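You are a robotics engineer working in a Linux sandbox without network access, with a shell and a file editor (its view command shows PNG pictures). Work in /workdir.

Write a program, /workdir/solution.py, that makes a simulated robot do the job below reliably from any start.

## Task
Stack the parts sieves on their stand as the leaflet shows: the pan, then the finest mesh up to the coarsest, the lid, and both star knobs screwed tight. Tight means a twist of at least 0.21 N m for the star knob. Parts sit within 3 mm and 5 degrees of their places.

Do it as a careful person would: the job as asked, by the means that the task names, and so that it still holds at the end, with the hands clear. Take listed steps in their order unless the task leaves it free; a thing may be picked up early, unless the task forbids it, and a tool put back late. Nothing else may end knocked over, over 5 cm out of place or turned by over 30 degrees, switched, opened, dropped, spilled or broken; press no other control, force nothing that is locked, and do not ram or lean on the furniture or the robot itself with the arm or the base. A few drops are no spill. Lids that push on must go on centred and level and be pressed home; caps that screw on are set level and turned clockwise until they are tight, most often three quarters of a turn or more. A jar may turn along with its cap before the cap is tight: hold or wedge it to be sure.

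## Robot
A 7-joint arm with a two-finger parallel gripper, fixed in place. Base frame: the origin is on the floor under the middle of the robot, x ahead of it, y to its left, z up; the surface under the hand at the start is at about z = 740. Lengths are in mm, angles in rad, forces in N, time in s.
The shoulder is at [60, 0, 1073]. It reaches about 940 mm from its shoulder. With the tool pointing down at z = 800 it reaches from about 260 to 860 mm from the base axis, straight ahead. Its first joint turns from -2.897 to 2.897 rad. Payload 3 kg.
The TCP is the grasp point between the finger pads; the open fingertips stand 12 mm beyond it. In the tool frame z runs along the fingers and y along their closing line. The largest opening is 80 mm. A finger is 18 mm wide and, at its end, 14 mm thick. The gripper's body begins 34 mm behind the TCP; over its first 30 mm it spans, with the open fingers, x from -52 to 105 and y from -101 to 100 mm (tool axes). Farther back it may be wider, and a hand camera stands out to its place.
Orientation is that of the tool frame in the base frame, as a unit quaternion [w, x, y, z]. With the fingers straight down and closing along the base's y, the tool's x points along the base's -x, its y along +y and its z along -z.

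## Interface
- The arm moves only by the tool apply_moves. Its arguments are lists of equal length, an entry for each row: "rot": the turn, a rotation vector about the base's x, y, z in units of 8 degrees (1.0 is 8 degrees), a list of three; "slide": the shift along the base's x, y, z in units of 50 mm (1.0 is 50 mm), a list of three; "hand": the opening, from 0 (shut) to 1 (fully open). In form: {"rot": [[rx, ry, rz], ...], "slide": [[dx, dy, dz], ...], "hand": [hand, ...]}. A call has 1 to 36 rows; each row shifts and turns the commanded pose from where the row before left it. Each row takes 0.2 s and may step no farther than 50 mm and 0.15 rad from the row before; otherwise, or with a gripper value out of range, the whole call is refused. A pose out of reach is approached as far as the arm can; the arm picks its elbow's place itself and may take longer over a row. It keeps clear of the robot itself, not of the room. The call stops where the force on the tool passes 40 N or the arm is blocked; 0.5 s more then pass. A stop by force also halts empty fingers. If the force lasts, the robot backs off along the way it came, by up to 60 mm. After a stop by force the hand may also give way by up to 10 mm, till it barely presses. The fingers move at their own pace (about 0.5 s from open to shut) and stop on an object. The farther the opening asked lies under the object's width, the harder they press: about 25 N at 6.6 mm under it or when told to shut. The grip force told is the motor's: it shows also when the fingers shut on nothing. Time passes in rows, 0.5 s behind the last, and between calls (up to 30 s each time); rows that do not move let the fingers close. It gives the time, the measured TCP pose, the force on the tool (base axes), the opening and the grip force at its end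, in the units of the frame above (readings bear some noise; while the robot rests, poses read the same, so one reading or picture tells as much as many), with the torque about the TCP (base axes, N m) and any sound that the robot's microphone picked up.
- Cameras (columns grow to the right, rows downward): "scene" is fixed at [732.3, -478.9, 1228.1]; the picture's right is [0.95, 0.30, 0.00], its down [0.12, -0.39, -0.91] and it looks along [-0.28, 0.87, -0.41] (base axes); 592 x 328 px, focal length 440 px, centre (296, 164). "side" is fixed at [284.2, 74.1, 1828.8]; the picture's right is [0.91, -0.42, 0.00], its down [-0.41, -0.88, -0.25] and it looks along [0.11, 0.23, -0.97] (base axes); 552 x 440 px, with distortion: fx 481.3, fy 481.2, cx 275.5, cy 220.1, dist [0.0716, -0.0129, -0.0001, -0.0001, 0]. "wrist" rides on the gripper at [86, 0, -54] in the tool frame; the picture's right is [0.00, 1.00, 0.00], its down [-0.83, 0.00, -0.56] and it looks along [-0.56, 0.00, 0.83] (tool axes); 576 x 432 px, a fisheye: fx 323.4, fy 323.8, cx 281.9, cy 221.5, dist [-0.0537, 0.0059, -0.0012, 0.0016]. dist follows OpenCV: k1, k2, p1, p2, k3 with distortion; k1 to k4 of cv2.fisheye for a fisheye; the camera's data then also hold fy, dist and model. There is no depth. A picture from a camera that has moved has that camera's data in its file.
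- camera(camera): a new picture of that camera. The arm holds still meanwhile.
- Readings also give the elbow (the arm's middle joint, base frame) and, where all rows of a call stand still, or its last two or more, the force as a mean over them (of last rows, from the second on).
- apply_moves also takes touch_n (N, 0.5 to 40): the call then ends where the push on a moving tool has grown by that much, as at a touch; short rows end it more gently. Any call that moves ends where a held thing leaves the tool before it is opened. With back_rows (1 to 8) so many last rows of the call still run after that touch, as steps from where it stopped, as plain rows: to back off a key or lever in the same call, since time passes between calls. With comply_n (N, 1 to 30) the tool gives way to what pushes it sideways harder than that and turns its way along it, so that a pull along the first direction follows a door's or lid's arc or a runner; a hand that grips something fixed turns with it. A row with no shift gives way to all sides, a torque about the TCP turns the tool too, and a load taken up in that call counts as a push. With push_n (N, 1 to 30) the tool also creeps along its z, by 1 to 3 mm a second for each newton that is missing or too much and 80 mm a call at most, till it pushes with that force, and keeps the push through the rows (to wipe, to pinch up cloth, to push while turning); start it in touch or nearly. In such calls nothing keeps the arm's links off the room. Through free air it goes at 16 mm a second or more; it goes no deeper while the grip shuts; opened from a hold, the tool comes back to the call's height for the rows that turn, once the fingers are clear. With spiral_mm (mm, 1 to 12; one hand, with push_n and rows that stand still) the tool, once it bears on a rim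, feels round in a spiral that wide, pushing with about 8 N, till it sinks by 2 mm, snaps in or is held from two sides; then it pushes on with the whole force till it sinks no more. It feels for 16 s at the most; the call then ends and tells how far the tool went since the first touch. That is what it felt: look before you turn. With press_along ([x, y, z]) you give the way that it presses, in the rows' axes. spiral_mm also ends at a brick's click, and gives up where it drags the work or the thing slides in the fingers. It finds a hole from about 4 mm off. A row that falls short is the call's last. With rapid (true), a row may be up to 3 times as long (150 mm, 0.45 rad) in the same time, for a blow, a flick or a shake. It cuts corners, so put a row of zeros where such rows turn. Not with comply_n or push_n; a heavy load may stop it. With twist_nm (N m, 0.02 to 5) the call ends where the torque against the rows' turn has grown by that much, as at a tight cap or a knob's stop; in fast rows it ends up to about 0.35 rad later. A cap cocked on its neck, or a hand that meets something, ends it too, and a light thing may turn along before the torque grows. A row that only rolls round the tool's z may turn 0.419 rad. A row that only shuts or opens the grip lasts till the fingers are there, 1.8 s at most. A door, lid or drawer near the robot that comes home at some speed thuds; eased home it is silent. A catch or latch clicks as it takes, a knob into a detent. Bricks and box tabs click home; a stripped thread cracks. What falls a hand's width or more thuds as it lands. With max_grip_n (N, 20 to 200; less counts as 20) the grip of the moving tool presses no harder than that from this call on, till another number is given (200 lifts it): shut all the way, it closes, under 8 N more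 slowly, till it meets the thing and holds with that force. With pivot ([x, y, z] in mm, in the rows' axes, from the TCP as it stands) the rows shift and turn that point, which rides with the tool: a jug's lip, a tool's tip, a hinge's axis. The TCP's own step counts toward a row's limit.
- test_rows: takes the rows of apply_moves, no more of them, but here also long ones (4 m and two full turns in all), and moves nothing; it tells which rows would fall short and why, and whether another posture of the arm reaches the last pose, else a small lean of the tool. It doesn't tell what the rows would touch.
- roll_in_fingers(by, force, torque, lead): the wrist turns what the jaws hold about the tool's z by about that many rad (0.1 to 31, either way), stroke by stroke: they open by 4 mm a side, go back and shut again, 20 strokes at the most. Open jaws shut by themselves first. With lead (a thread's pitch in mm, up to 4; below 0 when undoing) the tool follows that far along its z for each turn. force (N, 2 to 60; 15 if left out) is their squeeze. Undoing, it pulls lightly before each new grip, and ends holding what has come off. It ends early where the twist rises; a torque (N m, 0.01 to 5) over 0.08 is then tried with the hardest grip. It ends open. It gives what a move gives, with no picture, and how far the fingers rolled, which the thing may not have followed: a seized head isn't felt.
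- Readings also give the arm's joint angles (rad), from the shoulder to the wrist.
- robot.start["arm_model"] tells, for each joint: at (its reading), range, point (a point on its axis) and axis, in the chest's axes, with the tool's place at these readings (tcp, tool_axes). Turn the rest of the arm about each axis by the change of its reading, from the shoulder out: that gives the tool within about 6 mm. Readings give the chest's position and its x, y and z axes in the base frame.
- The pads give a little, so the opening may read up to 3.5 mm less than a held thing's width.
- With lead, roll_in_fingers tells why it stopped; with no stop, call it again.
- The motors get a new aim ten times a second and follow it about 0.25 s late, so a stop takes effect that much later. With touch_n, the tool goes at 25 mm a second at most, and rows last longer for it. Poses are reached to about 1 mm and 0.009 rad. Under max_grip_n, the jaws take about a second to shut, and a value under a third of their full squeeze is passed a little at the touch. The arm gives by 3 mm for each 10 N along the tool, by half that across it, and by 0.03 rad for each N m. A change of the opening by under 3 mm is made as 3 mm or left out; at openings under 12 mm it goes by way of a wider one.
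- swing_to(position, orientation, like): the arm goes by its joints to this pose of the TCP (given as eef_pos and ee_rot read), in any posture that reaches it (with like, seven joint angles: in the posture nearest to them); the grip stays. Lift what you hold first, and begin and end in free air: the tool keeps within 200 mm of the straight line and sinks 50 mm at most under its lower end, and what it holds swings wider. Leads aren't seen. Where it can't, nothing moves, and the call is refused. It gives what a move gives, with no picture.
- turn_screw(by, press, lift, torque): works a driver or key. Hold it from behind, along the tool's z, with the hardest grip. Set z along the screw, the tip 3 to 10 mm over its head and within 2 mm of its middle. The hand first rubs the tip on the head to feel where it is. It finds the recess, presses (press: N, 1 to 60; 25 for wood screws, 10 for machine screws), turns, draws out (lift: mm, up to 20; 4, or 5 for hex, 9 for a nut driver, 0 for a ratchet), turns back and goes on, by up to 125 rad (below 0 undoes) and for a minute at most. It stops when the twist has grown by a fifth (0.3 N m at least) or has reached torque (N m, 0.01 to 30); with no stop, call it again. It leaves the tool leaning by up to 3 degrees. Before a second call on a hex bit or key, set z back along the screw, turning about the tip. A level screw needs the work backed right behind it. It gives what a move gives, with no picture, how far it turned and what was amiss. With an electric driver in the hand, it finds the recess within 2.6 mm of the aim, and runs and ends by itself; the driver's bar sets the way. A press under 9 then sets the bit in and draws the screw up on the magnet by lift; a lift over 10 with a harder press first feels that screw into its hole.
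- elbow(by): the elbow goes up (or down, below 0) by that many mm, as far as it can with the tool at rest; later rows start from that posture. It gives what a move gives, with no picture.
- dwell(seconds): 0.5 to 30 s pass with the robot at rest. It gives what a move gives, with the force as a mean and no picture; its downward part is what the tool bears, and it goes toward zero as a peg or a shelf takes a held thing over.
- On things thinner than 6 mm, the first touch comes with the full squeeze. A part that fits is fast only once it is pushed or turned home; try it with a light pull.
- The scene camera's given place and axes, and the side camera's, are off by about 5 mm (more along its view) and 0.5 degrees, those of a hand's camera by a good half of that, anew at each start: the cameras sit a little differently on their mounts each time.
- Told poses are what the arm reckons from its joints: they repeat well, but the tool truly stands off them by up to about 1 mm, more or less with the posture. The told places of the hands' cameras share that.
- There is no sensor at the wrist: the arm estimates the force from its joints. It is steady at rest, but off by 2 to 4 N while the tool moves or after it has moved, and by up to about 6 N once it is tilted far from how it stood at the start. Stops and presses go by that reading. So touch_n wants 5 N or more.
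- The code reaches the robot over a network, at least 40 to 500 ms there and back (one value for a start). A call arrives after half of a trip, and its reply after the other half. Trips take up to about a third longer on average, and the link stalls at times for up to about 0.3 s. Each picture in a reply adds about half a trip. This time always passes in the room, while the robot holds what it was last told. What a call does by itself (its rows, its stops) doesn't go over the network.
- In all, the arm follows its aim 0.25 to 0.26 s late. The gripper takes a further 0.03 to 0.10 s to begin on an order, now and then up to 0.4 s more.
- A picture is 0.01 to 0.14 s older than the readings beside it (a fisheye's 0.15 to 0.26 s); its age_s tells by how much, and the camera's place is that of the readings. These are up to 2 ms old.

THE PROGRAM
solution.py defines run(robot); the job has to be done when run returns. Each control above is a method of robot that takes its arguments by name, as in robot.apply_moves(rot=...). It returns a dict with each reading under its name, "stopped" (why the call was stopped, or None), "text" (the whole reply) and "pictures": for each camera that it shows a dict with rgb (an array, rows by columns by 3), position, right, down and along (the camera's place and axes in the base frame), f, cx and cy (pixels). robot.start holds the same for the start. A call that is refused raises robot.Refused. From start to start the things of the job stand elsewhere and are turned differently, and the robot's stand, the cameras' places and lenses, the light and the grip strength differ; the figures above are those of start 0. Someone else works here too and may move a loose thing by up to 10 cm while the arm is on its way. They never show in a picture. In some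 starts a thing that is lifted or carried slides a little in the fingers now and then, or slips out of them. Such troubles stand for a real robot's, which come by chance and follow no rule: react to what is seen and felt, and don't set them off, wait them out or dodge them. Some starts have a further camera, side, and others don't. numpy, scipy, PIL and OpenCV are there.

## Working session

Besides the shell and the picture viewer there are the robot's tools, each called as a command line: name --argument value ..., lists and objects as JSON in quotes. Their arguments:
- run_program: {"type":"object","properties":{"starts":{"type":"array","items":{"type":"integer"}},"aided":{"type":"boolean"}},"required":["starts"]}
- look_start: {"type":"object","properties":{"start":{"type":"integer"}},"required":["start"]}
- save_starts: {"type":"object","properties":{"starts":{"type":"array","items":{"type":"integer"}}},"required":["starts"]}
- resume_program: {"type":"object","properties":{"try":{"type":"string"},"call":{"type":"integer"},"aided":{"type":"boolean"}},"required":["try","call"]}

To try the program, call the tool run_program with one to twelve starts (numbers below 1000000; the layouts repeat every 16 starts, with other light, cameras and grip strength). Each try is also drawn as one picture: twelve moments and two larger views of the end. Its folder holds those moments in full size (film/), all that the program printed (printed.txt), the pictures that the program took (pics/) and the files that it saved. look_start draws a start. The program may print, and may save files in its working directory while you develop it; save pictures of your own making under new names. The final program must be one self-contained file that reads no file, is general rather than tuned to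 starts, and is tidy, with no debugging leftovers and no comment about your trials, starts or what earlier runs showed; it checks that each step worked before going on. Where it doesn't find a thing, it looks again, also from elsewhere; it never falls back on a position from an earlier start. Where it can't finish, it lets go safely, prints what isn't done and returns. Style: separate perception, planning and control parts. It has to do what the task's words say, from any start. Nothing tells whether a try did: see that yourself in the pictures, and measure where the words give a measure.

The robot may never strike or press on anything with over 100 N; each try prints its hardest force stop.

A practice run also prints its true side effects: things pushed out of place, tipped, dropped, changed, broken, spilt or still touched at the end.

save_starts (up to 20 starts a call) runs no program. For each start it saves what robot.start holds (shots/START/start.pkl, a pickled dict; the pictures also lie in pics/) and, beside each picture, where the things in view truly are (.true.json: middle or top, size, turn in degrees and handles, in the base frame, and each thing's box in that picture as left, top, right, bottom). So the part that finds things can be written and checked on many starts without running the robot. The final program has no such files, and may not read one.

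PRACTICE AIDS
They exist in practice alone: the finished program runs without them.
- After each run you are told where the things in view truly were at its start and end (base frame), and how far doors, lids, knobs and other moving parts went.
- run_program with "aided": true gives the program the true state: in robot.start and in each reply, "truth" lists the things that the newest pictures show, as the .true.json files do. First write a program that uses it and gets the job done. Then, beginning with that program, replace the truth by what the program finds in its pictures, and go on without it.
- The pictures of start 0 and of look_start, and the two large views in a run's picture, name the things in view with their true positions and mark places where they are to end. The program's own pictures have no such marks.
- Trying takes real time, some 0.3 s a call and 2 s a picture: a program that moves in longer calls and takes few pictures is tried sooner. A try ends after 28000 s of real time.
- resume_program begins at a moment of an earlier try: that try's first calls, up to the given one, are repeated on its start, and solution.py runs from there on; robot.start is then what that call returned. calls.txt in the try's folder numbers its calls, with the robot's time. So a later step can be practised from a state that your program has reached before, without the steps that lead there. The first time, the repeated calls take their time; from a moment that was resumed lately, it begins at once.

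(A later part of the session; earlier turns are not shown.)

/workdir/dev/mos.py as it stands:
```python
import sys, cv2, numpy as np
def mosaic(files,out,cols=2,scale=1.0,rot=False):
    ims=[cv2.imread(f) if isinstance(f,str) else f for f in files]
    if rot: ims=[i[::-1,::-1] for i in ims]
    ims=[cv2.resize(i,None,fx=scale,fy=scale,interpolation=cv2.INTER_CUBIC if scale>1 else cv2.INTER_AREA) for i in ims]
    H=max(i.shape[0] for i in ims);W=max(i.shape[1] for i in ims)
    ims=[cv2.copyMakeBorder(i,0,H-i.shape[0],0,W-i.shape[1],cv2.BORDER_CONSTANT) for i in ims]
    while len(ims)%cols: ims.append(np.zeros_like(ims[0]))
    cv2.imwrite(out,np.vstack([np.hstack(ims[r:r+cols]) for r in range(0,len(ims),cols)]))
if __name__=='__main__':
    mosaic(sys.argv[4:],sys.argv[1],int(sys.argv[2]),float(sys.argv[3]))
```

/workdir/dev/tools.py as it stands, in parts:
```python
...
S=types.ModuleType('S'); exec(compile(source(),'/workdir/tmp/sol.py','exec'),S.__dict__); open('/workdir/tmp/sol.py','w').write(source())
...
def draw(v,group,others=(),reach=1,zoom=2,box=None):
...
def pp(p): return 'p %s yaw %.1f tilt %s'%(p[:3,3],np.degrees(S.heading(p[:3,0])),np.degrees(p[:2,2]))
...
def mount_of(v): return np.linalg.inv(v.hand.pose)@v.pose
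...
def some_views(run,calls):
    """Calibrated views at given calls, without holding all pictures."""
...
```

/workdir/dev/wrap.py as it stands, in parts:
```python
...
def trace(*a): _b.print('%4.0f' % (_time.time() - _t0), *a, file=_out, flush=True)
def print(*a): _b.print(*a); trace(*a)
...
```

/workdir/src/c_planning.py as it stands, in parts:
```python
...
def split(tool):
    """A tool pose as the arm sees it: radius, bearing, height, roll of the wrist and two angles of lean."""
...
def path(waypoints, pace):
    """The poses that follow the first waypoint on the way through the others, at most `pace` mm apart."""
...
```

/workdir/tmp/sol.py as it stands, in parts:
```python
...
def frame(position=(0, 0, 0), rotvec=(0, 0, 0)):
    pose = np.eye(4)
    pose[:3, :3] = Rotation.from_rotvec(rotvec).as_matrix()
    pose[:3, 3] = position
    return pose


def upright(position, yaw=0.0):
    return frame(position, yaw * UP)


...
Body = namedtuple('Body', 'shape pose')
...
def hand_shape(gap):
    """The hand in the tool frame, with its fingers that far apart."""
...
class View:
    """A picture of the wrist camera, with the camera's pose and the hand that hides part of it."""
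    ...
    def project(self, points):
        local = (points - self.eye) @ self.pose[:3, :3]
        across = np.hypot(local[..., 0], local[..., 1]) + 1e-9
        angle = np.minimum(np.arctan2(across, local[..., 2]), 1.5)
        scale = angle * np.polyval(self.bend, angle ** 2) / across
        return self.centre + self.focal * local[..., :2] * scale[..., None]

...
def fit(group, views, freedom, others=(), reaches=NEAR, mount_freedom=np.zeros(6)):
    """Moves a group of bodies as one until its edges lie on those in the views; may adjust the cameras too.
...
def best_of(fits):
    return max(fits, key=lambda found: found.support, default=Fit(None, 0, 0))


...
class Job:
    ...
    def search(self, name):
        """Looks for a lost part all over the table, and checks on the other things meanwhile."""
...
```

```bash
cd /workdir; echo "== 11"; sed -n '/#408 /,/#484 /p' runs/029_start11/trace.txt | cut -c1-260; cat dev/tools.py
```

```text
== 11
 907 #408 apply 6  -> t 627.7 [446.8, 487.5, 1019.0] F [0.2, -0.6, -0.8] M [0.13, -0.02, -0.13] gap 16.0/0  
 907 STATE at call 408
 908 #410 apply 13  -> t 631.0 [566.4, 230.9, 1120.8] F [0.1, 0.8, 0.2] M [0.15, 0.14, -0.12] gap 16.0/0  
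 909 #411 pic 103
 910 #413 apply 8  -> t 633.4 [398.8, 443.0, 1120.7] F [0.5, -0.7, -0.9] M [0.25, -0.1, -0.06] gap 16.0/0  
 911 #414 pic 104
 912 #416 apply 8  -> t 635.8 [151.4, 550.0, 1120.8] F [0.1, -0.1, -0.9] M [0.13, -0.01, 0.03] gap 16.0/0  
 913 #417 pic 105
 922     stand 0.64/914 p [398.58 441.29 740.  ] yaw -45.3 tilt [0. 0.]
 923     spots [('0.46', array([509., 507., 754.])), ('0.25', array([508., 484., 784.])), ('0.24', array([508., 468., 813.])), ('0.23', array([508., 448., 842.])), ('0.21', array([508., 483., 789.])), ('0.20', array([498., 499., 789.]))]
 927 #419 apply 11  -> t 648.7 [509.0, 508.4, 975.4] F [-0.8, 0.3, -0.4] M [0.11, -0.3, -0.08] gap 16.0/0  
 928 #420 pic 106 ('blue siev', [399.0, 442.0], 882.0, -45.0, 0) ('star knob', [454.0, 387.0], 908.0, 71.0, 0)
 930 #422 apply 25  -> t 654.7 [580.1, 479.5, 872.0] F [-1.6, 0.6, -1.5] M [0.17, -0.15, 0.04] gap 16.0/0  
 931 #423 pic 107
 938     tumbled second knob [509.25 507.1  754.  ] 2 0.62/144 p [510.08 505.62 740.  ] yaw 6.0 tilt [0. 0.] 0.64/144 p [508.76 505.81 739.85] yaw 8.0 tilt [ 4.88 -0.82]
 938     offset second knob [ 165.63    9.56 -168.3 ] 0.0
 939 Setback: there is no room to take the second knob.
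 942 #424 apply 1 {'max_grip_n': 200.0} -> t 663.5 [580.1, 479.6, 872.2] F [-1.6, 0.7, -1.5] M [0.16, -0.16, 0.05] gap 43.9/0  
 943 #425 apply 6  -> t 666.0 [599.2, 471.9, 938.8] F [-1.0, 0.8, -0.2] M [-0.1, -0.17, -0.07] gap 43.9/0  
 943 STATE at call 425
 945 #427 apply 22  -> t 671.1 [567.5, 231.0, 1119.3] F [-1.0, 0.9, -0.7] M [0.1, -0.29, -0.17] gap 43.9/0  
 946 #428 pic 108
 947 #430 apply 8  -> t 673.5 [397.8, 442.0, 1121.0] F [-1.1, 1.5, -1.7] M [-0.15, -0.17, -0.03] gap 43.9/0  
 948 #431 pic 109
 950 #433 apply 8  -> t 676.0 [151.5, 549.0, 1120.9] F [0.5, 0.3, 0.5] M [0.18, -0.09, 0.01] gap 43.9/0  
 950 #434 pic 110
 951     stand 0.77/916 p [398.52 441.01 740.  ] yaw -45.2 tilt [0. 0.]
 952     spots [('0.50', array([508., 506., 754.])), ('0.23', array([509., 466., 813.])), ('0.22', array([509., 482., 789.])), ('0.22', array([507., 448., 842.])), ('0.21', array([497., 497., 789.])), ('0.20', array([488., 490., 813.]))]
 954 #436 apply 11  -> t 680.3 [508.8, 505.7, 975.4] F [-0.3, -0.3, -1.0] M [0.09, -0.07, -0.07] gap 43.9/0  
 955 #437 pic 111 ('blue siev', [399.0, 442.0], 882.0, -45.0, 0) ('star knob', [454.0, 387.0], 908.0, 71.0, 0)
 957 #439 apply 25  -> t 686.3 [579.6, 476.8, 871.8] F [-1.1, -0.6, -2.0] M [0.09, -0.13, -0.11] gap 43.9/0  
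 958 #440 pic 112
 965     tumbled second knob [507.83 505.68 754.  ] 2 0.64/140 p [510.67 505.72 740.  ] yaw 12.1 tilt [0. 0.] 0.67/147 p [508.66 504.94 740.28] yaw 10.8 tilt [6.56 2.34]
 965     offset second knob [ 166.45   10.11 -168.3 ] 8.537736462515939e-07
 969 #442 apply 19  -> t 697.5 [514.1, 516.7, 824.0] F [-2.5, -0.5, -2.6] M [0.18, -0.25, 0.01] gap 43.9/0  
 970 #443 pic 113 ('grey catc', [399.0, 441.0], 754.0, 11.0, 0) ('yellow fi', [399.0, 442.0], 786.0, 143.0, 0) ('green med', [399.0, 441.0], 818.0, -128.0, 0) ('red coars', [399.0, 441.0], 850.0, 62.0, 0) ('blue siev', [399.0, 442.0], 882.0, -45.0, 0) ('star k
 970     see second knob 0.69/96 p [510.08 505.31 740.  ] yaw 6.9 tilt [0. 0.]
 971 #444 apply 5  -> t 699.3 [511.6, 510.4, 790.3] F [-1.2, -0.3, -1.5] M [0.0, -0.27, -0.02] gap 43.9/0  
 972 #445 apply 10 {'touch_n': 8} -> t 701.9 [508.7, 505.2, 755.9] F [-0.2, -0.4, -1.2] M [0.17, 0.01, -0.04] gap 43.9/0  
 973 #446 apply 1 {'max_grip_n': 200.0} -> t 702.9 [508.7, 505.2, 755.9] F [-0.2, -0.4, -1.1] M [0.17, 0.01, -0.04] gap 28.5/26  
 974 #447 apply 3  -> t 704.0 [508.8, 504.9, 775.4] F [0.3, 0.1, -1.5] M [-0.01, 0.04, -0.08] gap 28.5/26  
 975 #448 pic 114 ('grey catc', [399.0, 441.0], 754.0, 11.0, 0) ('yellow fi', [399.0, 442.0], 786.0, 143.0, 0) ('green med', [399.0, 441.0], 818.0, -128.0, 0) ('red coars', [399.0, 441.0], 850.0, 62.0, 0) ('blue siev', [399.0, 442.0], 882.0, -45.0, 0) ('star k
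 975     held second knob 0.27/145 p [ -0.62 -18.75  18.1 ] yaw 4.0 tilt [-13.89  33.22]
 975 Setback: the second knob is not in the fingers as it should be.
 976 #449 apply 1 {'max_grip_n': 200.0} -> t 705.1 [508.7, 505.0, 775.3] F [0.3, 0.1, -1.4] M [-0.02, 0.03, -0.08] gap 28.5/26  
 979 #451 apply 17  -> t 709.3 [196.4, 529.5, 770.0] F [1.1, -0.9, -1.5] M [0.02, 0.0, 0.13] gap 27.9/26  
 982 #452 apply 11 {'touch_n': 6} -> t 712.0 [196.9, 530.9, 755.4] F [-1.2, -0.4, -1.7] M [-0.12, -0.17, 0.23] gap 27.8/26 stopped in row 11: the force on the tool changed by as much as was ask 
 982 #453 apply 1 {'max_grip_n': 200.0} -> t 713.0 [196.8, 530.9, 755.4] F [-1.1, -0.1, -2.2] M [-0.13, -0.17, 0.22] gap 43.8/0  
 983 #454 apply 6  -> t 714.8 [197.1, 542.7, 824.7] F [-0.5, -0.3, -2.0] M [0.2, -0.21, -0.15] gap 43.8/0  
 983 STATE at call 454
 984 #456 apply 8  -> t 717.0 [151.0, 549.2, 1121.1] F [-1.0, 0.7, -0.5] M [0.08, -0.15, -0.17] gap 43.8/0  
 985 #457 pic 115
 987 #459 apply 8  -> t 719.5 [399.1, 440.8, 1121.0] F [-1.7, -0.2, -0.1] M [-0.01, -0.1, -0.13] gap 43.8/0  
 988 #460 pic 116
 989 #462 apply 8  -> t 721.9 [567.2, 230.7, 1121.0] F [-1.2, 0.5, 0.3] M [0.31, -0.23, 0.12] gap 43.8/0  
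 990 #463 pic 117
 991     stand 0.76/912 p [399.32 440.94 740.  ] yaw -45.2 tilt [0. 0.]
 992     spots [('0.51', array([195., 533., 754.])), ('0.16', array([296., 426., 900.])), ('0.14', array([209., 521., 789.])), ('0.13', array([219., 506., 789.])), ('0.13', array([257., 468., 842.])), ('0.13', array([276., 448., 871.]))]
 994 #465 apply 20  -> t 728.1 [194.5, 532.5, 834.1] F [-0.1, -0.2, -2.0] M [-0.03, -0.1, 0.11] gap 43.8/0  
 995 #466 pic 118 ('star knob', [196.0, 532.0], 740.0, 23.0, 180)
 998 #468 apply 16  -> t 732.1 [195.0, 532.7, 834.0] F [-1.1, -1.4, -1.8] M [0.11, -0.21, -0.01] gap 43.8/0  
 999 #469 pic 119 ('grey catc', [399.0, 441.0], 754.0, 11.0, 0) ('yellow fi', [399.0, 442.0], 786.0, 143.0, 0) ('green med', [399.0, 441.0], 818.0, -128.0, 0) ('red coars', [399.0, 441.0], 850.0, 62.0, 0) ('blue siev', [399.0, 442.0], 882.0, -45.0, 0) ('star k
1005     tumbled second knob [195.29 532.55 754.  ] 2 0.67/162 p [197.18 531.95 740.  ] yaw 27.9 tilt [0. 0.] 0.68/163 p [197.41 532.16 740.49] yaw 24.7 tilt [-0.69 -1.21]
1005     offset second knob [-147.85   36.41 -168.3 ] 0.0
1009 #471 apply 2  -> t 740.0 [196.8, 531.5, 825.1] F [-1.7, -0.8, -0.7] M [0.21, -0.38, -0.04] gap 43.8/0  
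1010 #472 pic 120 ('grey catc', [399.0, 441.0], 754.0, 11.0, 0) ('yellow fi', [399.0, 442.0], 786.0, 143.0, 0) ('green med', [399.0, 441.0], 818.0, -128.0, 0) ('red coars', [399.0, 441.0], 850.0, 62.0, 0) ('blue siev', [399.0, 442.0], 882.0, -45.0, 0) ('star k
1010     see second knob 0.56/97 p [197.39 531.92 740.  ] yaw 23.9 tilt [0. 0.]
1011 #473 apply 5  -> t 741.9 [196.8, 531.5, 789.9] F [0.3, -1.0, -0.8] M [0.13, -0.13, -0.26] gap 43.8/0  
1012 #474 apply 10 {'touch_n': 8} -> t 744.4 [197.1, 531.2, 755.1] F [-1.0, 0.8, -1.7] M [0.0, -0.31, 0.07] gap 43.8/0  
1012 #475 apply 1 {'max_grip_n': 200.0} -> t 745.9 [197.2, 531.2, 755.1] F [-1.0, 0.8, -1.7] M [0.0, -0.3, 0.07] gap 28.5/26  
1013 #476 apply 3  -> t 747.0 [197.3, 531.4, 774.3] F [-1.1, 0.9, -3.1] M [-0.03, -0.26, 0.05] gap 28.5/26  
1014 #477 pic 121 ('grey catc', [399.0, 441.0], 754.0, 11.0, 0) ('yellow fi', [399.0, 442.0], 786.0, 143.0, 0) ('green med', [399.0, 441.0], 818.0, -128.0, 0) ('red coars', [399.0, 441.0], 850.0, 62.0, 0) ('blue siev', [399.0, 442.0], 882.0, -45.0, 0) ('star k
1014     held second knob 0.30/140 p [ 10.23 -13.88   5.04] yaw 8.0 tilt [-14.1   22.11]
1014 Setback: the second knob is not in the fingers as it should be.
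1015 #478 apply 1 {'max_grip_n': 200.0} -> t 748.1 [197.2, 531.4, 774.3] F [-1.1, 0.9, -3.2] M [-0.03, -0.28, 0.04] gap 28.5/26  
1016 #480 apply 3  -> t 749.4 [196.7, 529.4, 769.9] F [0.6, 0.8, -2.5] M [-0.18, 0.02, 0.12] gap 28.5/26  
1018 #481 apply 10 {'touch_n': 6} -> t 751.9 [196.5, 529.3, 754.9] F [0.0, 0.9, 0.3] M [-0.14, 0.08, 0.03] gap 28.5/27 stopped in row 10: the force on the tool changed by as much as was ask 
1019 #482 apply 1 {'max_grip_n': 200.0} -> t 752.9 [196.5, 529.3, 754.9] F [0.0, 1.1, 0.0] M [-0.15, 0.07, 0.01] gap 44.5/0  
1020 #483 apply 6  -> t 754.6 [197.2, 529.0, 825.0] F [-0.7, -1.0, -2.6] M [0.18, -0.29, -0.06] gap 44.5/0  
1020 STATE at call 483
1022 #485 apply 13  -> t 757.9 [152.2, 549.2, 1120.9] F [0.5, -1.0, -1.7] M [0.19, -0.11, -0.04] gap 44.5/0  
1023 #486 pic 122
1024 #488 apply 8  -> t 760.3 [399.8, 441.4, 1121.3] F [-0.6, -0.1, -2.2] M [-0.08, -0.02, -0.2] gap 44.5/0  
1025 #489 pic 123
1026 #491 apply 8  -> t 762.7 [567.3, 230.2, 1121.4] F [-0.3, -0.8, -1.0] M [0.13, -0.2, -0.05] gap 44.5/0  
1027 #492 pic 124
1028     stand 0.75/907 p [399.7  441.24 740.  ] yaw -45.1 tilt [0. 0.]
1029     spots [('0.51', array([195., 530., 754.])), ('0.15', array([296., 426., 900.])), ('0.15', array([209., 518., 789.])), ('0.14', array([221., 504., 789.])), ('0.13', array([257., 466., 842.])), ('0.13', array([191., 528., 789.]))]
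1031 #494 apply 20  -> t 768.9 [194.9, 529.4, 834.4] F [-1.1, -0.8, -1.5] M [0.21, -0.3, -0.25] gap 44.5/0  
1032 #495 pic 125
1034 #497 apply 16  -> t 772.9 [195.3, 529.8, 834.4] F [-0.6, -0.5, -2.1] M [0.1, -0.33, -0.08] gap 44.5/0  
1035 #498 pic 126
1042     tumbled second knob [195.29 529.73 754.  ] 2 0.72/162 p [196.76 529.13 740.  ] yaw 29.3 tilt [0. 0.] 0.71/163 p [197.15 529.31 740.17] yaw 28.0 tilt [-1.25 -0.8 ]
1042     offset second knob [-148.6    33.34 -168.3 ] 1.4787793334710982e-06
1045 #500 apply 3  -> t 780.6 [196.9, 529.3, 825.6] F [-1.0, 0.4, -1.9] M [-0.1, -0.28, 0.04] gap 44.5/0  
1046 #501 pic 127
1046     see second knob 0.61/96 p [196.2  529.73 740.  ] yaw 36.5 tilt [0. 0.]
1047 #502 apply 5  -> t 782.4 [196.3, 529.8, 790.3] F [-1.7, -2.1, -2.5] M [0.33, -0.16, -0.14] gap 44.5/0  
1048 #503 apply 10 {'touch_n': 8} -> t 785.0 [196.6, 529.7, 755.4] F [-0.9, 0.0, -2.2] M [0.11, -0.31, 0.14] gap 44.5/0  
1049 #504 apply 1 {'max_grip_n': 200.0} -> t 786.5 [196.6, 529.6, 755.4] F [-0.9, 0.0, -2.3] M [0.11, -0.3, 0.15] gap 28.6/26  
1050 #505 apply 3  -> t 787.6 [196.5, 529.6, 774.6] F [0.4, -0.9, -4.3] M [0.11, 0.06, -0.12] gap 28.6/26  
1051 #506 pic 128 ('grey catc', [399.0, 441.0], 754.0, 11.0, 0) ('yellow fi', [399.0, 442.0], 786.0, 143.0, 0) ('green med', [399.0, 441.0], 818.0, -128.0, 0) ('red coars', [399.0, 441.0], 850.0, 62.0, 0) ('blue siev', [399.0, 442.0], 882.0, -45.0, 0) ('star k
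1051     held second knob 0.37/138 p [ 4.35 -6.17 -1.04] yaw 2.9 tilt [-13.91  21.21]
1051 Setback: the second knob is not in the fingers as it should be.
1052 #507 apply 1 {'max_grip_n': 200.0} -> t 788.7 [196.5, 529.7, 774.5] F [0.4, -0.9, -4.4] M [0.11, 0.06, -0.12] gap 28.6/26  
1053 #509 apply 3  -> t 789.9 [197.1, 529.9, 770.1] F [-0.1, 0.4, -1.9] M [0.04, -0.13, 0.06] gap 28.6/26  
1055 #510 apply 11 {'touch_n': 6} -> t 792.7 [197.1, 529.7, 754.9] F [-1.5, 0.0, -2.0] M [-0.1, -0.33, 0.08] gap 28.6/26 stopped in row 11: the force on the tool changed by as much as was ask 
1056 #511 apply 1 {'max_grip_n': 200.0} -> t 793.7 [197.1, 529.7, 754.9] F [-1.6, 0.3, -2.7] M [-0.11, -0.34, 0.08] gap 44.6/0  
1057 #512 apply 6  -> t 795.4 [197.0, 529.3, 825.0] F [-1.9, -1.2, -1.6] M [0.19, -0.35, -0.13] gap 44.6/0  
1057 STATE at call 512
1058 #514 apply 13  -> t 798.7 [151.8, 549.5, 1121.8] F [0.2, -0.2, -2.1] M [0.03, -0.13, -0.09] gap 44.6/0  
1059 #515 pic 129
1061 #517 apply 8  -> t 801.1 [399.3, 441.6, 1121.3] F [0.4, 0.3, 0.1] M [0.14, 0.02, -0.07] gap 44.6/0  
1061 #518 pic 130
1063 #520 apply 8  -> t 803.7 [567.4, 230.2, 1121.4] F [-1.8, 1.3, -1.8] M [-0.07, -0.11, -0.03] gap 44.6/0  
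1064 #521 pic 131
1064     stand 0.76/914 p [399.96 440.93 740.  ] yaw -45.2 tilt [0. 0.]
1065     spots [('0.51', array([195., 530., 754.])), ('0.15', array([297., 426., 900.])), ('0.15', array([191., 525., 789.])), ('0.15', array([209., 518., 789.])), ('0.13', array([219., 506., 789.])), ('0.13', array([256., 467., 842.]))]
1068 #523 apply 20  -> t 809.7 [195.2, 529.9, 834.6] F [-0.5, 0.7, -0.3] M [-0.05, -0.09, 0.15] gap 44.6/0  
1068 #524 pic 132 ('star knob', [196.0, 530.0], 740.0, 22.0, 180)
1070 #526 apply 16  -> t 813.7 [194.8, 530.1, 834.5] F [-1.0, -0.4, -1.9] M [0.12, -0.23, -0.18] gap 44.6/0  
1071 #527 pic 133 ('grey catc', [399.0, 441.0], 754.0, 11.0, 0) ('yellow fi', [399.0, 442.0], 786.0, 143.0, 0) ('green med', [399.0, 441.0], 818.0, -128.0, 0) ('red coars', [399.0, 441.0], 850.0, 62.0, 0) ('blue siev', [399.0, 442.0], 882.0, -45.0, 0) ('star k
1077     tumbled second knob [195.29 529.73 754.  ] 2 0.68/161 p [197.09 529.69 740.  ] yaw 26.5 tilt [0. 0.] 0.67/160 p [197.55 530.08 740.11] yaw 20.7 tilt [-1.64 -1.44]
1077     offset second knob [-148.59   34.15 -168.3 ] 1.2074182697257333e-06
1079 #529 apply 2  -> t 821.1 [197.2, 529.6, 824.9] F [-1.5, -0.3, -1.6] M [0.26, -0.11, -0.07] gap 44.6/0  
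1080 #530 pic 134 ('grey catc', [399.0, 441.0], 754.0, 11.0, 0) ('yellow fi', [399.0, 442.0], 786.0, 143.0, 0) ('green med', [399.0, 441.0], 818.0, -128.0, 0) ('red coars', [399.0, 441.0], 850.0, 62.0, 0) ('blue siev', [399.0, 442.0], 882.0, -45.0, 0) ('star k
1080     see second knob 0.60/92 p [196.8  530.08 740.  ] yaw 33.6 tilt [0. 0.]
1081 #531 apply 5  -> t 822.9 [196.7, 530.0, 789.6] F [0.2, -0.9, -2.5] M [-0.02, -0.18, -0.03] gap 44.6/0  
1082 #532 apply 10 {'touch_n': 8} -> t 825.5 [196.6, 530.3, 755.4] F [-1.0, -0.4, -1.5] M [0.07, -0.07, 0.05] gap 44.6/0  
1083 #533 apply 1 {'max_grip_n': 200.0} -> t 826.5 [196.6, 530.3, 755.4] F [-1.0, -0.3, -1.5] M [0.07, -0.08, 0.06] gap 28.5/26  
1084 #534 apply 3  -> t 827.6 [196.7, 529.7, 774.4] F [-1.2, -1.2, -2.7] M [0.19, -0.25, -0.02] gap 28.5/26  
1085 #535 pic 135 ('grey catc', [399.0, 441.0], 754.0, 11.0, 0) ('yellow fi', [399.0, 442.0], 786.0, 143.0, 0) ('green med', [399.0, 441.0], 818.0, -128.0, 0) ('red coars', [399.0, 441.0], 850.0, 62.0, 0) ('blue siev', [399.0, 442.0], 882.0, -45.0, 0) ('star k
1085     held second knob 0.32/143 p [  9.9  -19.05   7.55] yaw 10.9 tilt [-12.92  22.61]
1085 Setback: the second knob is not in the fingers as it should be.
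1086 #536 apply 1 {'max_grip_n': 200.0} -> t 828.6 [196.7, 529.7, 774.3] F [-1.2, -1.2, -2.6] M [0.18, -0.24, -0.02] gap 28.5/26  
1088 #538 apply 3  -> t 829.9 [196.6, 529.7, 770.4] F [-0.9, -1.5, -1.6] M [0.21, -0.17, 0.08] gap 28.5/26  
1090 #539 apply 11 {'touch_n': 6} -> t 832.5 [196.3, 530.4, 755.0] F [-1.1, 0.1, -2.0] M [0.1, -0.03, -0.04] gap 28.3/26 stopped in row 10: the force on the tool changed by as much as was ask 
1091 #540 apply 1 {'max_grip_n': 200.0} -> t 833.5 [196.3, 530.5, 755.0] F [-1.2, 0.2, -2.1] M [0.11, -0.04, -0.04] gap 44.5/0  
1091 #541 apply 6  -> t 835.3 [196.2, 529.5, 824.7] F [0.5, -0.2, -2.5] M [-0.17, -0.19, -0.16] gap 44.5/0  
1091 STATE at call 541
< truncated lines 142-819 >
...[-5.8  20.43 -5.72] yaw 51.4 tilt [-35.53  41.35]
2085 Setback: the second knob is not in the fingers as it should be.
2086 #1197 apply 1 {'max_grip_n': 200.0} -> t 1752.5 [196.9, 531.2, 774.2] F [-0.5, -0.2, -1.5] M [0.09, -0.1, -0.07] gap 28.7/26  
2087 #1199 apply 4  -> t 1754.0 [197.0, 530.2, 770.2] F [-0.4, -0.4, -1.0] M [0.13, 0.0, -0.02] gap 28.7/26  
2090 #1200 apply 11 {'touch_n': 6} -> t 1756.8 [196.5, 530.0, 754.7] F [-2.1, 0.3, -0.9] M [0.05, -0.18, -0.11] gap 28.7/26 stopped in row 11: the force on the tool changed by as much as was ask 
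2091 #1201 apply 1 {'max_grip_n': 200.0} -> t 1757.8 [196.4, 530.0, 754.7] F [-2.0, 0.7, -1.8] M [0.06, -0.17, -0.12] gap 44.7/0  
2092 #1202 apply 6  -> t 1759.5 [196.6, 530.5, 824.4] F [-1.4, -2.5, -3.4] M [0.21, -0.34, -0.15] gap 44.7/0  
2092 STATE at call 1202
2094 #1204 apply 13  -> t 1762.8 [151.5, 549.1, 1121.3] F [-0.1, -0.1, -1.2] M [0.18, 0.01, -0.04] gap 44.7/0  
2094 #1205 pic 296
2096 #1207 apply 8  -> t 1766.0 [399.2, 442.1, 1121.6] F [-0.2, -0.1, -0.8] M [0.14, -0.27, 0.01] gap 44.7/0  
2097 #1208 pic 297
2098 #1210 apply 8  -> t 1768.4 [566.3, 231.2, 1120.5] F [-0.8, -0.6, -2.4] M [0.0, -0.29, -0.03] gap 44.7/0  
2099 #1211 pic 298
2099     stand 0.71/908 p [399.87 440.73 740.  ] yaw -45.2 tilt [0. 0.]
2100     spots [('0.50', array([195., 530., 754.])), ('0.16', array([298., 424., 900.])), ('0.15', array([222., 503., 789.])), ('0.14', array([192., 527., 789.])), ('0.14', array([209., 518., 789.])), ('0.14', array([257., 465., 842.]))]
2103 #1213 apply 20  -> t 1774.5 [194.4, 530.3, 834.0] F [0.4, -1.7, -2.4] M [0.13, 0.0, 0.03] gap 44.7/0  
2104 #1214 pic 299 ('star knob', [196.0, 530.0], 740.0, 24.0, 180)
2106 #1216 apply 16  -> t 1779.2 [195.5, 529.8, 834.5] F [-2.3, -0.6, -1.2] M [0.02, -0.23, -0.08] gap 44.7/0  
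2107 #1217 pic 300 ('grey catc', [399.0, 441.0], 754.0, 11.0, 0) ('yellow fi', [399.0, 442.0], 786.0, 143.0, 0) ('green med', [399.0, 441.0], 818.0, -128.0, 0) ('red coars', [399.0, 441.0], 850.0, 62.0, 0) ('blue siev', [399.0, 442.0], 882.0, -45.0, 0) ('star 
2112     tumbled second knob [195.29 529.73 754.  ] 2 0.63/163 p [197.33 529.77 740.  ] yaw 22.3 tilt [0. 0.] 0.68/165 p [197.89 530.04 739.93] yaw 22.4 tilt [-2.14 -1.22]
2112     offset second knob [-148.31   34.39 -168.3 ] 1.9090959104164224e-06
2115 #1219 apply 2  -> t 1785.7 [197.4, 529.5, 825.4] F [-1.5, 0.8, -2.0] M [-0.08, -0.18, -0.1] gap 44.7/0  
2116 #1220 pic 301 ('grey catc', [399.0, 441.0], 754.0, 11.0, 0) ('yellow fi', [399.0, 442.0], 786.0, 143.0, 0) ('green med', [399.0, 441.0], 818.0, -128.0, 0) ('red coars', [399.0, 441.0], 850.0, 62.0, 0) ('blue siev', [399.0, 442.0], 882.0, -45.0, 0) ('star 
2116     see second knob 0.59/95 p [197.14 529.85 740.  ] yaw 22.3 tilt [0. 0.]
2117 #1221 apply 5  -> t 1787.5 [197.1, 530.0, 789.2] F [-0.8, -0.4, -1.6] M [0.01, -0.09, -0.23] gap 44.7/0  
2118 #1222 apply 10 {'touch_n': 8} -> t 1790.1 [197.1, 530.1, 754.2] F [-0.9, -0.5, -2.6] M [-0.01, -0.18, -0.2] gap 44.7/0  
2118 #1223 apply 1 {'max_grip_n': 200.0} -> t 1791.0 [197.3, 530.0, 754.2] F [-1.0, -0.5, -2.7] M [0.0, -0.19, -0.2] gap 28.3/26  
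2119 #1224 apply 3  -> t 1792.5 [197.5, 530.1, 774.4] F [-0.3, -0.2, -1.7] M [-0.02, -0.28, 0.04] gap 0.0/18 stopped in row 3: the held thing left the tool; the commanded pose is  
2119 Setback: stopped in row 3: the held thing left the tool; the commanded pose is now the measured one.
2120 #1225 apply 1 {'max_grip_n': 200.0} -> t 1793.2 [197.5, 530.2, 774.4] F [-0.3, -0.2, -1.7] M [-0.03, -0.28, 0.04] gap 0.0/18  
2120 #1226 apply 1 {'max_grip_n': 200.0} -> t 1794.2 [197.5, 530.2, 774.4] F [-0.3, -0.1, -1.7] M [-0.02, -0.29, 0.03] gap 16.0/0  
2121 #1227 apply 6  -> t 1796.0 [196.9, 530.4, 844.2] F [-0.5, -0.3, -0.8] M [0.16, -0.11, -0.1] gap 16.0/0  
2121 STATE at call 1227
2123 #1229 apply 12  -> t 1799.0 [153.1, 549.1, 1120.9] F [-0.3, -0.8, -1.3] M [0.31, -0.07, -0.11] gap 16.0/0  
2124 #1230 pic 302
2125 #1232 apply 8  -> t 1801.6 [400.4, 441.6, 1120.6] F [-0.8, 0.4, -1.9] M [0.06, -0.04, -0.15] gap 16.0/0  
2126 #1233 pic 303
2128 #1235 apply 8  -> t 1804.8 [566.6, 231.2, 1120.1] F [0.8, -0.6, -0.6] M [0.29, -0.05, -0.18] gap 16.0/0  
2129 #1236 pic 304
2129     stand 0.77/914 p [399.65 441.23 740.  ] yaw -45.1 tilt [0. 0.]
2130     spots [('0.50', array([192., 535., 754.])), ('0.17', array([296., 429., 900.])), ('0.15', array([255., 481., 929.])), ('0.14', array([219., 509., 789.])), ('0.14', array([207., 524., 789.])), ('0.14', array([275., 450., 871.]))]
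2133 #1238 apply 20  -> t 1811.3 [194.0, 534.6, 834.6] F [-0.1, 0.4, -1.5] M [0.05, -0.13, -0.06] gap 16.0/0  
2134 #1239 pic 305 ('star knob', [193.0, 535.0], 740.0, 8.0, 180)
2136 #1241 apply 16  -> t 1815.3 [192.2, 536.6, 834.5] F [-1.1, 0.2, -3.4] M [0.16, -0.18, 0.0] gap 16.0/0  
2137 #1242 pic 306 ('yellow fi', [399.0, 442.0], 786.0, 143.0, 0) ('green med', [399.0, 441.0], 818.0, -128.0, 0) ('red coars', [399.0, 441.0], 850.0, 62.0, 0) ('blue siev', [399.0, 442.0], 882.0, -45.0, 0) ('star knob', [193.0, 535.0], 740.0, 8.0, 180) ('siev
2142     tumbled second knob [192.47 535.38 754.  ] 2 0.65/163 p [194.65 534.83 740.  ] yaw 14.4 tilt [0. 0.] 0.70/129 p [194.48 534.77 757.98] yaw 7.9 tilt [0.23 1.96]
2142     offset second knob [-150.64   39.06 -168.3 ] 1.4787793334710982e-06
2145 #1244 apply 4  -> t 1822.4 [194.4, 535.3, 825.9] F [-1.1, -0.9, -1.3] M [0.09, -0.08, 0.05] gap 43.9/0  
2146 #1245 pic 307 ('grey catc', [399.0, 441.0], 754.0, 11.0, 0) ('yellow fi', [399.0, 442.0], 786.0, 143.0, 0) ('green med', [399.0, 441.0], 818.0, -128.0, 0) ('red coars', [399.0, 441.0], 850.0, 62.0, 0) ('blue siev', [399.0, 442.0], 882.0, -45.0, 0) ('star 
2146     see second knob 0.58/97 p [194.34 534.8  740.  ] yaw 11.9 tilt [0. 0.]
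2147 #1246 apply 5  -> t 1824.2 [194.0, 535.0, 789.9] F [-0.3, 0.2, -1.5] M [0.11, -0.02, 0.01] gap 43.9/0  
2148 #1247 apply 10 {'touch_n': 8} -> t 1826.7 [193.6, 535.3, 755.5] F [-1.4, -1.5, -1.1] M [0.17, -0.27, -0.21] gap 43.9/0  
2149 #1248 apply 1 {'max_grip_n': 200.0} -> t 1827.7 [193.8, 535.3, 755.4] F [-1.3, -1.8, -0.9] M [0.2, -0.26, -0.24] gap 28.6/26  
2150 #1249 apply 3  -> t 1828.8 [194.5, 535.1, 774.8] F [0.0, -0.7, -1.8] M [0.19, -0.16, -0.25] gap 28.6/26  
2151 #1250 pic 308 ('grey catc', [399.0, 441.0], 754.0, 11.0, 0) ('yellow fi', [399.0, 442.0], 786.0, 143.0, 0) ('green med', [399.0, 441.0], 818.0, -128.0, 0) ('red coars', [399.0, 441.0], 850.0, 62.0, 0) ('blue siev', [399.0, 442.0], 882.0, -45.0, 0) ('star 
2151     held second knob 0.07/121 p [ -1.29 -10.77  10.79] yaw 18.0 tilt [1.97 1.24]
2151 Setback: the second knob is not in the fingers as it should be.
2152 #1251 apply 1 {'max_grip_n': 200.0} -> t 1829.8 [194.5, 535.1, 774.7] F [0.0, -0.7, -1.8] M [0.18, -0.16, -0.25] gap 28.6/26  
2153 #1253 apply 4  -> t 1831.3 [196.6, 530.4, 769.9] F [0.1, -1.5, -2.8] M [0.21, -0.04, -0.05] gap 28.6/26  
2155 #1254 apply 10 {'touch_n': 6} -> t 1833.9 [196.6, 530.5, 755.1] F [1.2, -1.2, -0.8] M [0.21, -0.02, 0.05] gap 28.5/26 stopped in row 10: the force on the tool changed by as much as was ask 
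2156 #1255 apply 1 {'max_grip_n': 200.0} -> t 1834.9 [196.6, 530.5, 755.1] F [1.1, -0.9, -1.7] M [0.21, -0.03, 0.05] gap 44.5/0  
2157 #1256 apply 6  -> t 1836.6 [196.5, 530.9, 824.8] F [0.2, 0.8, -1.4] M [0.02, -0.04, -0.12] gap 44.5/0  
2157 STATE at call 1256
2157 Not done: the second knob is not in its place; the first knob is not tight.
import sys, json, glob, pickle, types, cv2, numpy as np
sys.path.insert(0,'/workdir/dev')
from mos import mosaic
np.set_printoptions(suppress=True,linewidth=200,precision=2)
def source(): return ''.join(open(f).read() for f in sorted(glob.glob('/workdir/src/[a-z]_*.py')))
S=types.ModuleType('S'); exec(compile(source(),'/workdir/tmp/sol.py','exec'),S.__dict__); open('/workdir/tmp/sol.py','w').write(source())
def leaf_pose(c,yaw):
    p=S.upright([0,0,0],np.radians(yaw))@S.frame(rotvec=[-S.LEAFLET_LEAN,0,0]); 
    return p
def true_body(t):
    n=t['name']; c=t['centre']; y=np.radians(t['yaw']); z=t['foot_top_z'][0]
    if 'leaflet' in n: return None
    sh=S.STAND if 'stand' in n else S.LID if 'lid' in n else S.KNOB if 'knob' in n else S.ring_shape(n.split()[0].replace('grey','pale')) if ('sieve' in n or 'pan' in n) else None
    return sh and S.Body(sh,S.upright([c[0],c[1],z],y))
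def pixel_rays(pic):
    h,w=pic['rgb'].shape[:2]; uv=np.stack(np.meshgrid(np.arange(w),np.arange(h)),-1).reshape(-1,2).astype(float)
    q=(uv-[pic['cx'],pic['cy']])/[pic['f'],pic.get('fy',pic['f'])]
    if pic.get('model')=='fisheye':
        k=pic['dist']; rd=np.hypot(*q.T)+1e-9; t=rd.copy()
        for _ in range(8): t=rd/(1+t*t*(k[0]+t*t*(k[1]+t*t*(k[2]+t*t*k[3]))))
        d=np.c_[q*(np.sin(t)/rd)[:,None],np.cos(t)]
    else: d=np.c_[q,np.ones(len(q))]; d/=np.linalg.norm(d,axis=1,keepdims=True)
    return d
def tool_pose(r):
    q=r['ee_rot']; return S.frame(r['eef_pos'],S.Rotation.from_quat([*q[1:],q[0]]).as_rotvec())
def cam_pose(pic):
    p=np.eye(4); u,_,vt=np.linalg.svd(np.array([pic['right'],pic['down'],pic['along']]).T); p[:3,:3]=u@vt; p[:3,3]=pic['position']; return p
def render(pic,bodies,cam=None):
    cam=cam_pose(pic) if cam is None else cam; d=pixel_rays(pic)@cam[:3,:3].T
    best=np.full(len(d),np.inf); lab=np.full(len(d),-1); names=[]
    for bi,b in enumerate(bodies):
        I=np.linalg.inv(b.pose); o=S.place(I,cam[:3,3]); r=d@I[:3,:3].T
        for s in b.shape:
            t=s.hit(o,r); m=t<best; best[m]=t[m]; lab[m]=len(names); names.append((bi,s.colour))
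    return lab.reshape(pic['rgb'].shape[:2]),names
def contour(pic,lab,zoom=2):
    im=cv2.resize(pic['rgb'][...,::-1].copy(),None,fx=zoom,fy=zoom,interpolation=cv2.INTER_CUBIC); L=cv2.resize(lab.astype(np.int16),None,fx=zoom,fy=zoom,interpolation=cv2.INTER_NEAREST)
    e=(L!=np.roll(L,1,0))|(L!=np.roll(L,1,1)); im[e]=(255,255,0); return im
def start_truth(n):
    T={}
    for f in glob.glob(f'/workdir/shots/{n}/pics/*.true.json'):
        t=json.load(open(f)); t=t if isinstance(t,list) else t.get('things',t)
        for x in t: T[(x['name'],tuple(x['centre']))]=x
    return list(T.values())
def mkview(c,r,mount=np.eye(4)):
    a=r.get('arm',r); v=S.View(r['pictures'][c],S.Body(S.hand_shape(a['finger_gap']),tool_pose(a)),mount); v.pic=r['pictures'][c]; v.truth=r.get('truth'); v.arm=a; return v
def views_of(run,mount=np.eye(4)): return [mkview(c,r,mount) for c,r in pickle.load(open(f'/workdir/runs/{run}/shots.pkl','rb')) if c=='wrist']
def draw(v,group,others=(),reach=1,zoom=2,box=None):
    im=cv2.resize(v.pic['rgb'][...,::-1].copy(),None,fx=zoom,fy=zoom,interpolation=cv2.INTER_CUBIC)
    e=S.match_edges(v,group,others,reach); uv=v.project(e.points); err=S.misfit(e,e.points)
    for p,t,f,c,r in zip(uv,e.targets,e.found,e.coloured,err):
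        q=tuple(int(round(x)) for x in (p+.5)*zoom-.5)
        col=((0,255,0) if c else (255,255,0)) if f and abs(r)<1.5 else ((0,0,255) if c else (255,0,255))
        cv2.circle(im,q,1 if zoom<3 else 2,col,-1)
    if box is not None and len(uv):
        c=((uv.min(0)+uv.max(0))/2*zoom).astype(int); M=np.float32([[1,0,box-c[0]],[0,1,box-c[1]]]); im=cv2.warpAffine(im,M,(2*box,2*box))
    return im
def pp(p): return 'p %s yaw %.1f tilt %s'%(p[:3,3],np.degrees(S.heading(p[:3,0])),np.degrees(p[:2,2]))
def classes(v):
    cols=np.array([(0,0,255),(0,255,0),(0,255,255),(255,0,0),(200,200,200),(40,70,110),(0,128,255)],float)
    im=v.layers[...,3:10]@cols; k=v.layers[...,10:11]; return (im*(1-k)+k*np.array([255,0,255])).astype(np.uint8)
_s=pickle.load(open('/workdir/shots/0/start.pkl','rb')); CAM_IN_TOOL=np.linalg.inv(tool_pose(_s))@cam_pose(_s['pictures']['wrist'])
def mkview(c,r,mount=np.eye(4)):
    pic=r['pictures'][c]; a=r.get('arm',r); tool=cam_pose(pic)@np.linalg.inv(CAM_IN_TOOL)
    v=S.View(pic,S.Body(S.hand_shape(a.get('finger_gap',80)),tool),mount); v.pic=pic; v.truth=r.get('truth'); v.arm=a; return v
NOMINAL=CAM_IN_TOOL.copy(); NOMINAL[:3,3]=(86,0,-54)
def mkview(c,r,mount=None):
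    pic=r['pictures'][c]; a=r.get('arm',r)
    tool=tool_pose(a) if 'ee_rot' in a else S.frame([1.5,.15,-.35])@cam_pose(pic)@np.linalg.inv(NOMINAL)
    v=S.View(pic,S.Body(S.hand_shape(a.get('finger_gap',80)),tool),NOMINAL if mount is None else mount); v.pic=pic; v.truth=r.get('truth'); v.arm=a; return v
def views_of(run,mount=None): return [mkview(c,r,mount) for c,r in pickle.load(open(f'/workdir/runs/{run}/shots.pkl','rb')) if c=='wrist']
def mount_of(v): return np.linalg.inv(v.hand.pose)@v.pose
def pm(m): d=np.linalg.inv(NOMINAL)@m; return '%s %s'%(d[:3,3],S.Rotation.from_matrix(d[:3,:3]).as_rotvec()*100)

def log_of(run): return pickle.load(open(f'/workdir/runs/{run}/log.pkl','rb'))
def log_views(run,mount=None):
    out=[]; L=log_of(run)
    pic=L[0][2]['pictures']['wrist']; m0=np.linalg.inv(tool_pose(L[0][2]))@cam_pose(pic)
    for i,(n,kw,r) in enumerate(L):
        if 'eef_pos' in r: arm=r
        if n=='camera':
            r['arm']=arm; v=mkview('wrist',r,m0 if mount is None else mount); v.call=i; out.append(v)
    return out
def all_truth(vs):
    T={}
    for v in vs:
        for t in v.truth or []: T[(t['name'],tuple(t['centre']))]=t
    return list(T.values())
def classes(v):
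    cols=np.array([(0,0,255),(0,255,0),(0,255,255),(255,0,0),(0,128,255),(40,70,110),(255,255,255),(90,0,90)],float)
    return (v.layers[...,3:11]@cols).astype(np.uint8)
SURVEYS=['017_start%d'%i for i in (0,2,4,5,6,7)]+['018_start%d'%i for i in (1,8,9,10,11,12,13,14,15)]

S.note=lambda *a:None
def calibrated(run):
    vs=log_views(run); T=all_truth(vs[:8]); st=[true_body(t) for t in T if 'stand' in t['name']][:1]
    k=[i for i,v in enumerate(vs) if abs(v.hand.pose[2,3]-1000)<3][3]
    f=S.fit(st,vs[k-6:k+1],S.RESTING,(),S.WIDE+S.FINE,S.MOUNT); m=mount_of(vs[k])
    for v in vs: v.pose=v.hand.pose@m
    return vs,f.pose
ALL=SURVEYS+['022_start3','022_start9','022_start0','022_start13']
def survey(run):
    d=pickle.load(open(f'/workdir/tmp/sv/{run}.pkl','rb')); vs=[]
    for pic,pose,gap in d['shots']:
        v=S.View(pic,S.Body(S.hand_shape(gap),pose),d['mount']); v.pic=pic; vs.append(v)
    return vs,d['stand'],d['T']
def some_views(run,calls):
    """Calibrated views at given calls, without holding all pictures."""
    L=log_of(run); pic=L[0][2]['pictures']['wrist']; m0=np.linalg.inv(tool_pose(L[0][2]))@cam_pose(pic); cams=[]
    for i,(n,kw,r) in enumerate(L):
        if 'eef_pos' in r: arm=r
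        if n=='camera': r['arm']=arm; cams.append((i,r))
    def mk(i,r,m): v=mkview('wrist',r,m); v.call=i; return v
    k=[j for j,(i,r) in enumerate(cams) if abs(r['arm']['eef_pos'][2]-1000)<3][3]
    vs=[mk(i,r,m0) for i,r in cams[k-6:k+1]]
    st=S.search_table(S.KINDS['stand'],vs[:3],[],S.search_top(vs[:3])).pose
    f=S.fit([S.Body(S.STAND,st)],vs,S.RESTING,(),S.WIDE+S.FINE,S.MOUNT); m=mount_of(vs[-1])
    return vs,[mk(i,r,m) for i,r in cams if i in calls],f.pose
def truth_bodies(v): return [(t['name'],true_body(t)) for t in v.truth if true_body(t)]
```

```bash
cd /workdir; cat > tmp/slips.py <<'E'
import glob,re
for f in sorted(glob.glob('runs/0*/trace.txt')):
    L=open(f).read().split('\n'); part=None; tg=None
    for i,l in enumerate(L):
        m=re.search(r'\s(see|held) (pan|\w+ sieve|lid|\w+ knob) ',l)
        if m: part=m.group(2)
        m=re.search(r'-> t ([\d.]+) \[(.*?)\]',l)
        if m and 'max_grip' in l: tg=float(m.group(1))
        if m and 'held thing left' in l:
            print(f[5:-10],part,'z',m.group(2).split(',')[2],'dt %.1f'%(float(m.group(1))-(tg or 0)),re.search(r'apply \d+',l).group(0),re.search(r'row \d+',l).group(0))
E
python3 tmp/slips.py; ls -d runs/0* | sed 's/_.*//' | uniq -c | tr '\n' ' '
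```

```text
022_start0 medium sieve z  824.4 dt 122.0 apply 20 row 3
023_start13 fine sieve z  825.3 dt 78.4 apply 5 row 5
024_start10 pan z  894.8 dt 44.9 apply 17 row 14
024_start10 second knob z  775.4 dt 244.4 apply 25 row 8
024_start4 pan z  824.9 dt 49.1 apply 5 row 5
024_start4 pan z  825.6 dt 99.5 apply 11 row 5
024_start4 medium sieve z  910.3 dt 216.6 apply 22 row 12
024_start6 medium sieve z  824.4 dt 119.0 apply 20 row 6
025_start10 None z  916.2 dt 606.0 apply 11 row 11
026_start10 fine sieve z  825.5 dt 1.3 apply 5 row 5
027_start0 first knob z  951.0 dt 4.0 apply 21 row 8
027_start0 first knob z  946.3 dt 3.7 apply 25 row 6
027_start14 fine sieve z  821.9 dt 1.5 apply 5 row 4
027_start14 first knob z  785.6 dt 1.3 apply 4 row 4
027_start7 coarse sieve z  825.2 dt 1.8 apply 5 row 5
027_start7 first knob z  879.1 dt 3.6 apply 12 row 3
029_start10 second knob z  976.3 dt 52.2 apply 27 row 24
029_start11 pan z  882.2 dt 1.5 apply 17 row 3
029_start11 fine sieve z  824.5 dt 1.4 apply 5 row 5
029_start11 lid z  805.0 dt 1.5 apply 4 row 4
029_start11 lid z  953.4 dt 3.4 apply 12 row 5
029_start11 second knob z  775.1 dt 1.3 apply 3 row 3
029_start11 second knob z  774.4 dt 1.5 apply 3 row 3
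      1 runs/002       1 runs/003       1 runs/004       1 runs/005       1 runs/006       1 runs/007       1 runs/008       8 runs/009       1 runs/010       1 runs/011       1 runs/012       1 runs/013       1 runs/014       1 runs/015       1 runs/016       8 runs/017      10 runs/018       1 runs/019       1 runs/020       1 runs/021       4 runs/022       8 runs/023      12 runs/024       1 runs/025       4 runs/026       8 runs/027       1 runs/028      12 runs/029 
```

```bash
cd /workdir; cat > tmp/k1.py <<'E'
import sys; sys.path.insert(0,'/workdir/dev')
from tools import *
import pickle
sv,vs,stand=some_views('029_start11',[466,469,472,477,495,498,501,506])
pickle.dump([(v.pic,v.hand.pose,v.arm['finger_gap'],mount_of(v),v.truth,v.call) for v in vs],open('tmp/upside.pkl','wb'))
ims=[]
for v in vs:
    t=[t for t in v.truth if 'knob' in t['name'] and t['centre'][2]<850][0]
    print(v.call,t['centre'],t['foot_top_z'],t['yaw'],t['tilt'])
    p=S.frame(t['centre'])@S.upright((0,0,0),np.radians(t['yaw']))@S.frame((0,0,8.95),(np.pi,0,0))
    uv=v.project(np.array(t['centre'],float)).astype(int)
    im=cv2.resize(v.pic['rgb'][...,::-1].copy(),None,fx=3,fy=3,interpolation=cv2.INTER_CUBIC)
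    M=np.float32([[1,0,180-uv[0]*3],[0,1,180-uv[1]*3]]); ims.append(cv2.warpAffine(im,M,(360,360)))
cv2.imwrite('tmp/k1.png',np.vstack([np.hstack(ims[:4]),np.hstack(ims[4:])]))
E
python3 tmp/k1.py
```

```text
466 [196.0, 532.0, 749.0] [740.0, 758.0] 23.0 180
469 [196.0, 532.0, 749.0] [740.0, 758.0] 23.0 180
472 [196.0, 532.0, 749.0] [740.0, 758.0] 23.0 180
477 [196.0, 532.0, 769.0] [759.0, 778.0] 23.0 180Traceback (most recent call last):
  File "/workdir/tmp/k1.py", line 8, in <module>
    t=[t for t in v.truth if 'knob' in t['name'] and t['centre'][2]<850][0]
      ~~~~~~~~~~~~~~~~~~~~~~~~~~~~~~~~~~~~~~~~~~~~~~~~~~~~~~~~~~~~~~~~~~^^^
IndexError: list index out of range
```

View /workdir/tmp/k1.png

```text
The path /workdir/tmp/k1.png does not exist. Please provide a valid path.
```

```bash
cd /workdir; cat > tmp/k1.py <<'E'
import sys; sys.path.insert(0,'/workdir/dev')
from tools import *
import pickle
def load(f):
    out=[]
    for pic,pose,gap,m,T,c in pickle.load(open(f,'rb')):
        v=S.View(pic,S.Body(S.hand_shape(gap),pose),m); v.pic=pic; v.truth=T; v.call=c; out.append(v)
    return out
if __name__=='__main__':
  vs=load('tmp/upside.pkl')[:4]
  ims=[];ims2=[]
  for v in vs:
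    t=[t for t in v.truth if 'knob' in t['name'] and t['centre'][2]<850][0]
    uv=v.project(np.array(t['centre'],float)).astype(int)
    im=cv2.resize(v.pic['rgb'][...,::-1].copy(),None,fx=3,fy=3,interpolation=cv2.INTER_CUBIC)
    M=np.float32([[1,0,180-uv[0]*3],[0,1,180-uv[1]*3]]); ims.append(cv2.warpAffine(im,M,(360,360)))
    fs=[S.fit([S.Body(S.KNOB,S.frame(t['centre'])@S.upright((0,0,0),np.radians(y))@S.frame((0,0,8.95),(np.pi,0,0)))],[v],S.STEADY*3) for y in (0,20,40)]
    f=S.best_of(fs); print(f.support,f.count,pp(f.pose))
    ims2.append(draw(v,[S.Body(S.KNOB,f.pose)],zoom=3,box=180))
  cv2.imwrite('tmp/k1.png',np.vstack([np.hstack(ims),np.hstack(ims2)]))
E
python3 tmp/k1.py
```

```text
0.7051282051282052 63 p [199.16 533.84 756.91] yaw 20.4 tilt [-5.57 -5.03]
0.6049382716049383 66 p [193.15 535.02 753.44] yaw 17.6 tilt [ 6.8  -7.12]
0.5949367088607594 64 p [196.55 532.32 756.98] yaw 23.4 tilt [-0.2   0.87]
0.5930232558139535 71 p [195.06 532.54 777.22] yaw 17.0 tilt [ 8.35 -1.04]
```

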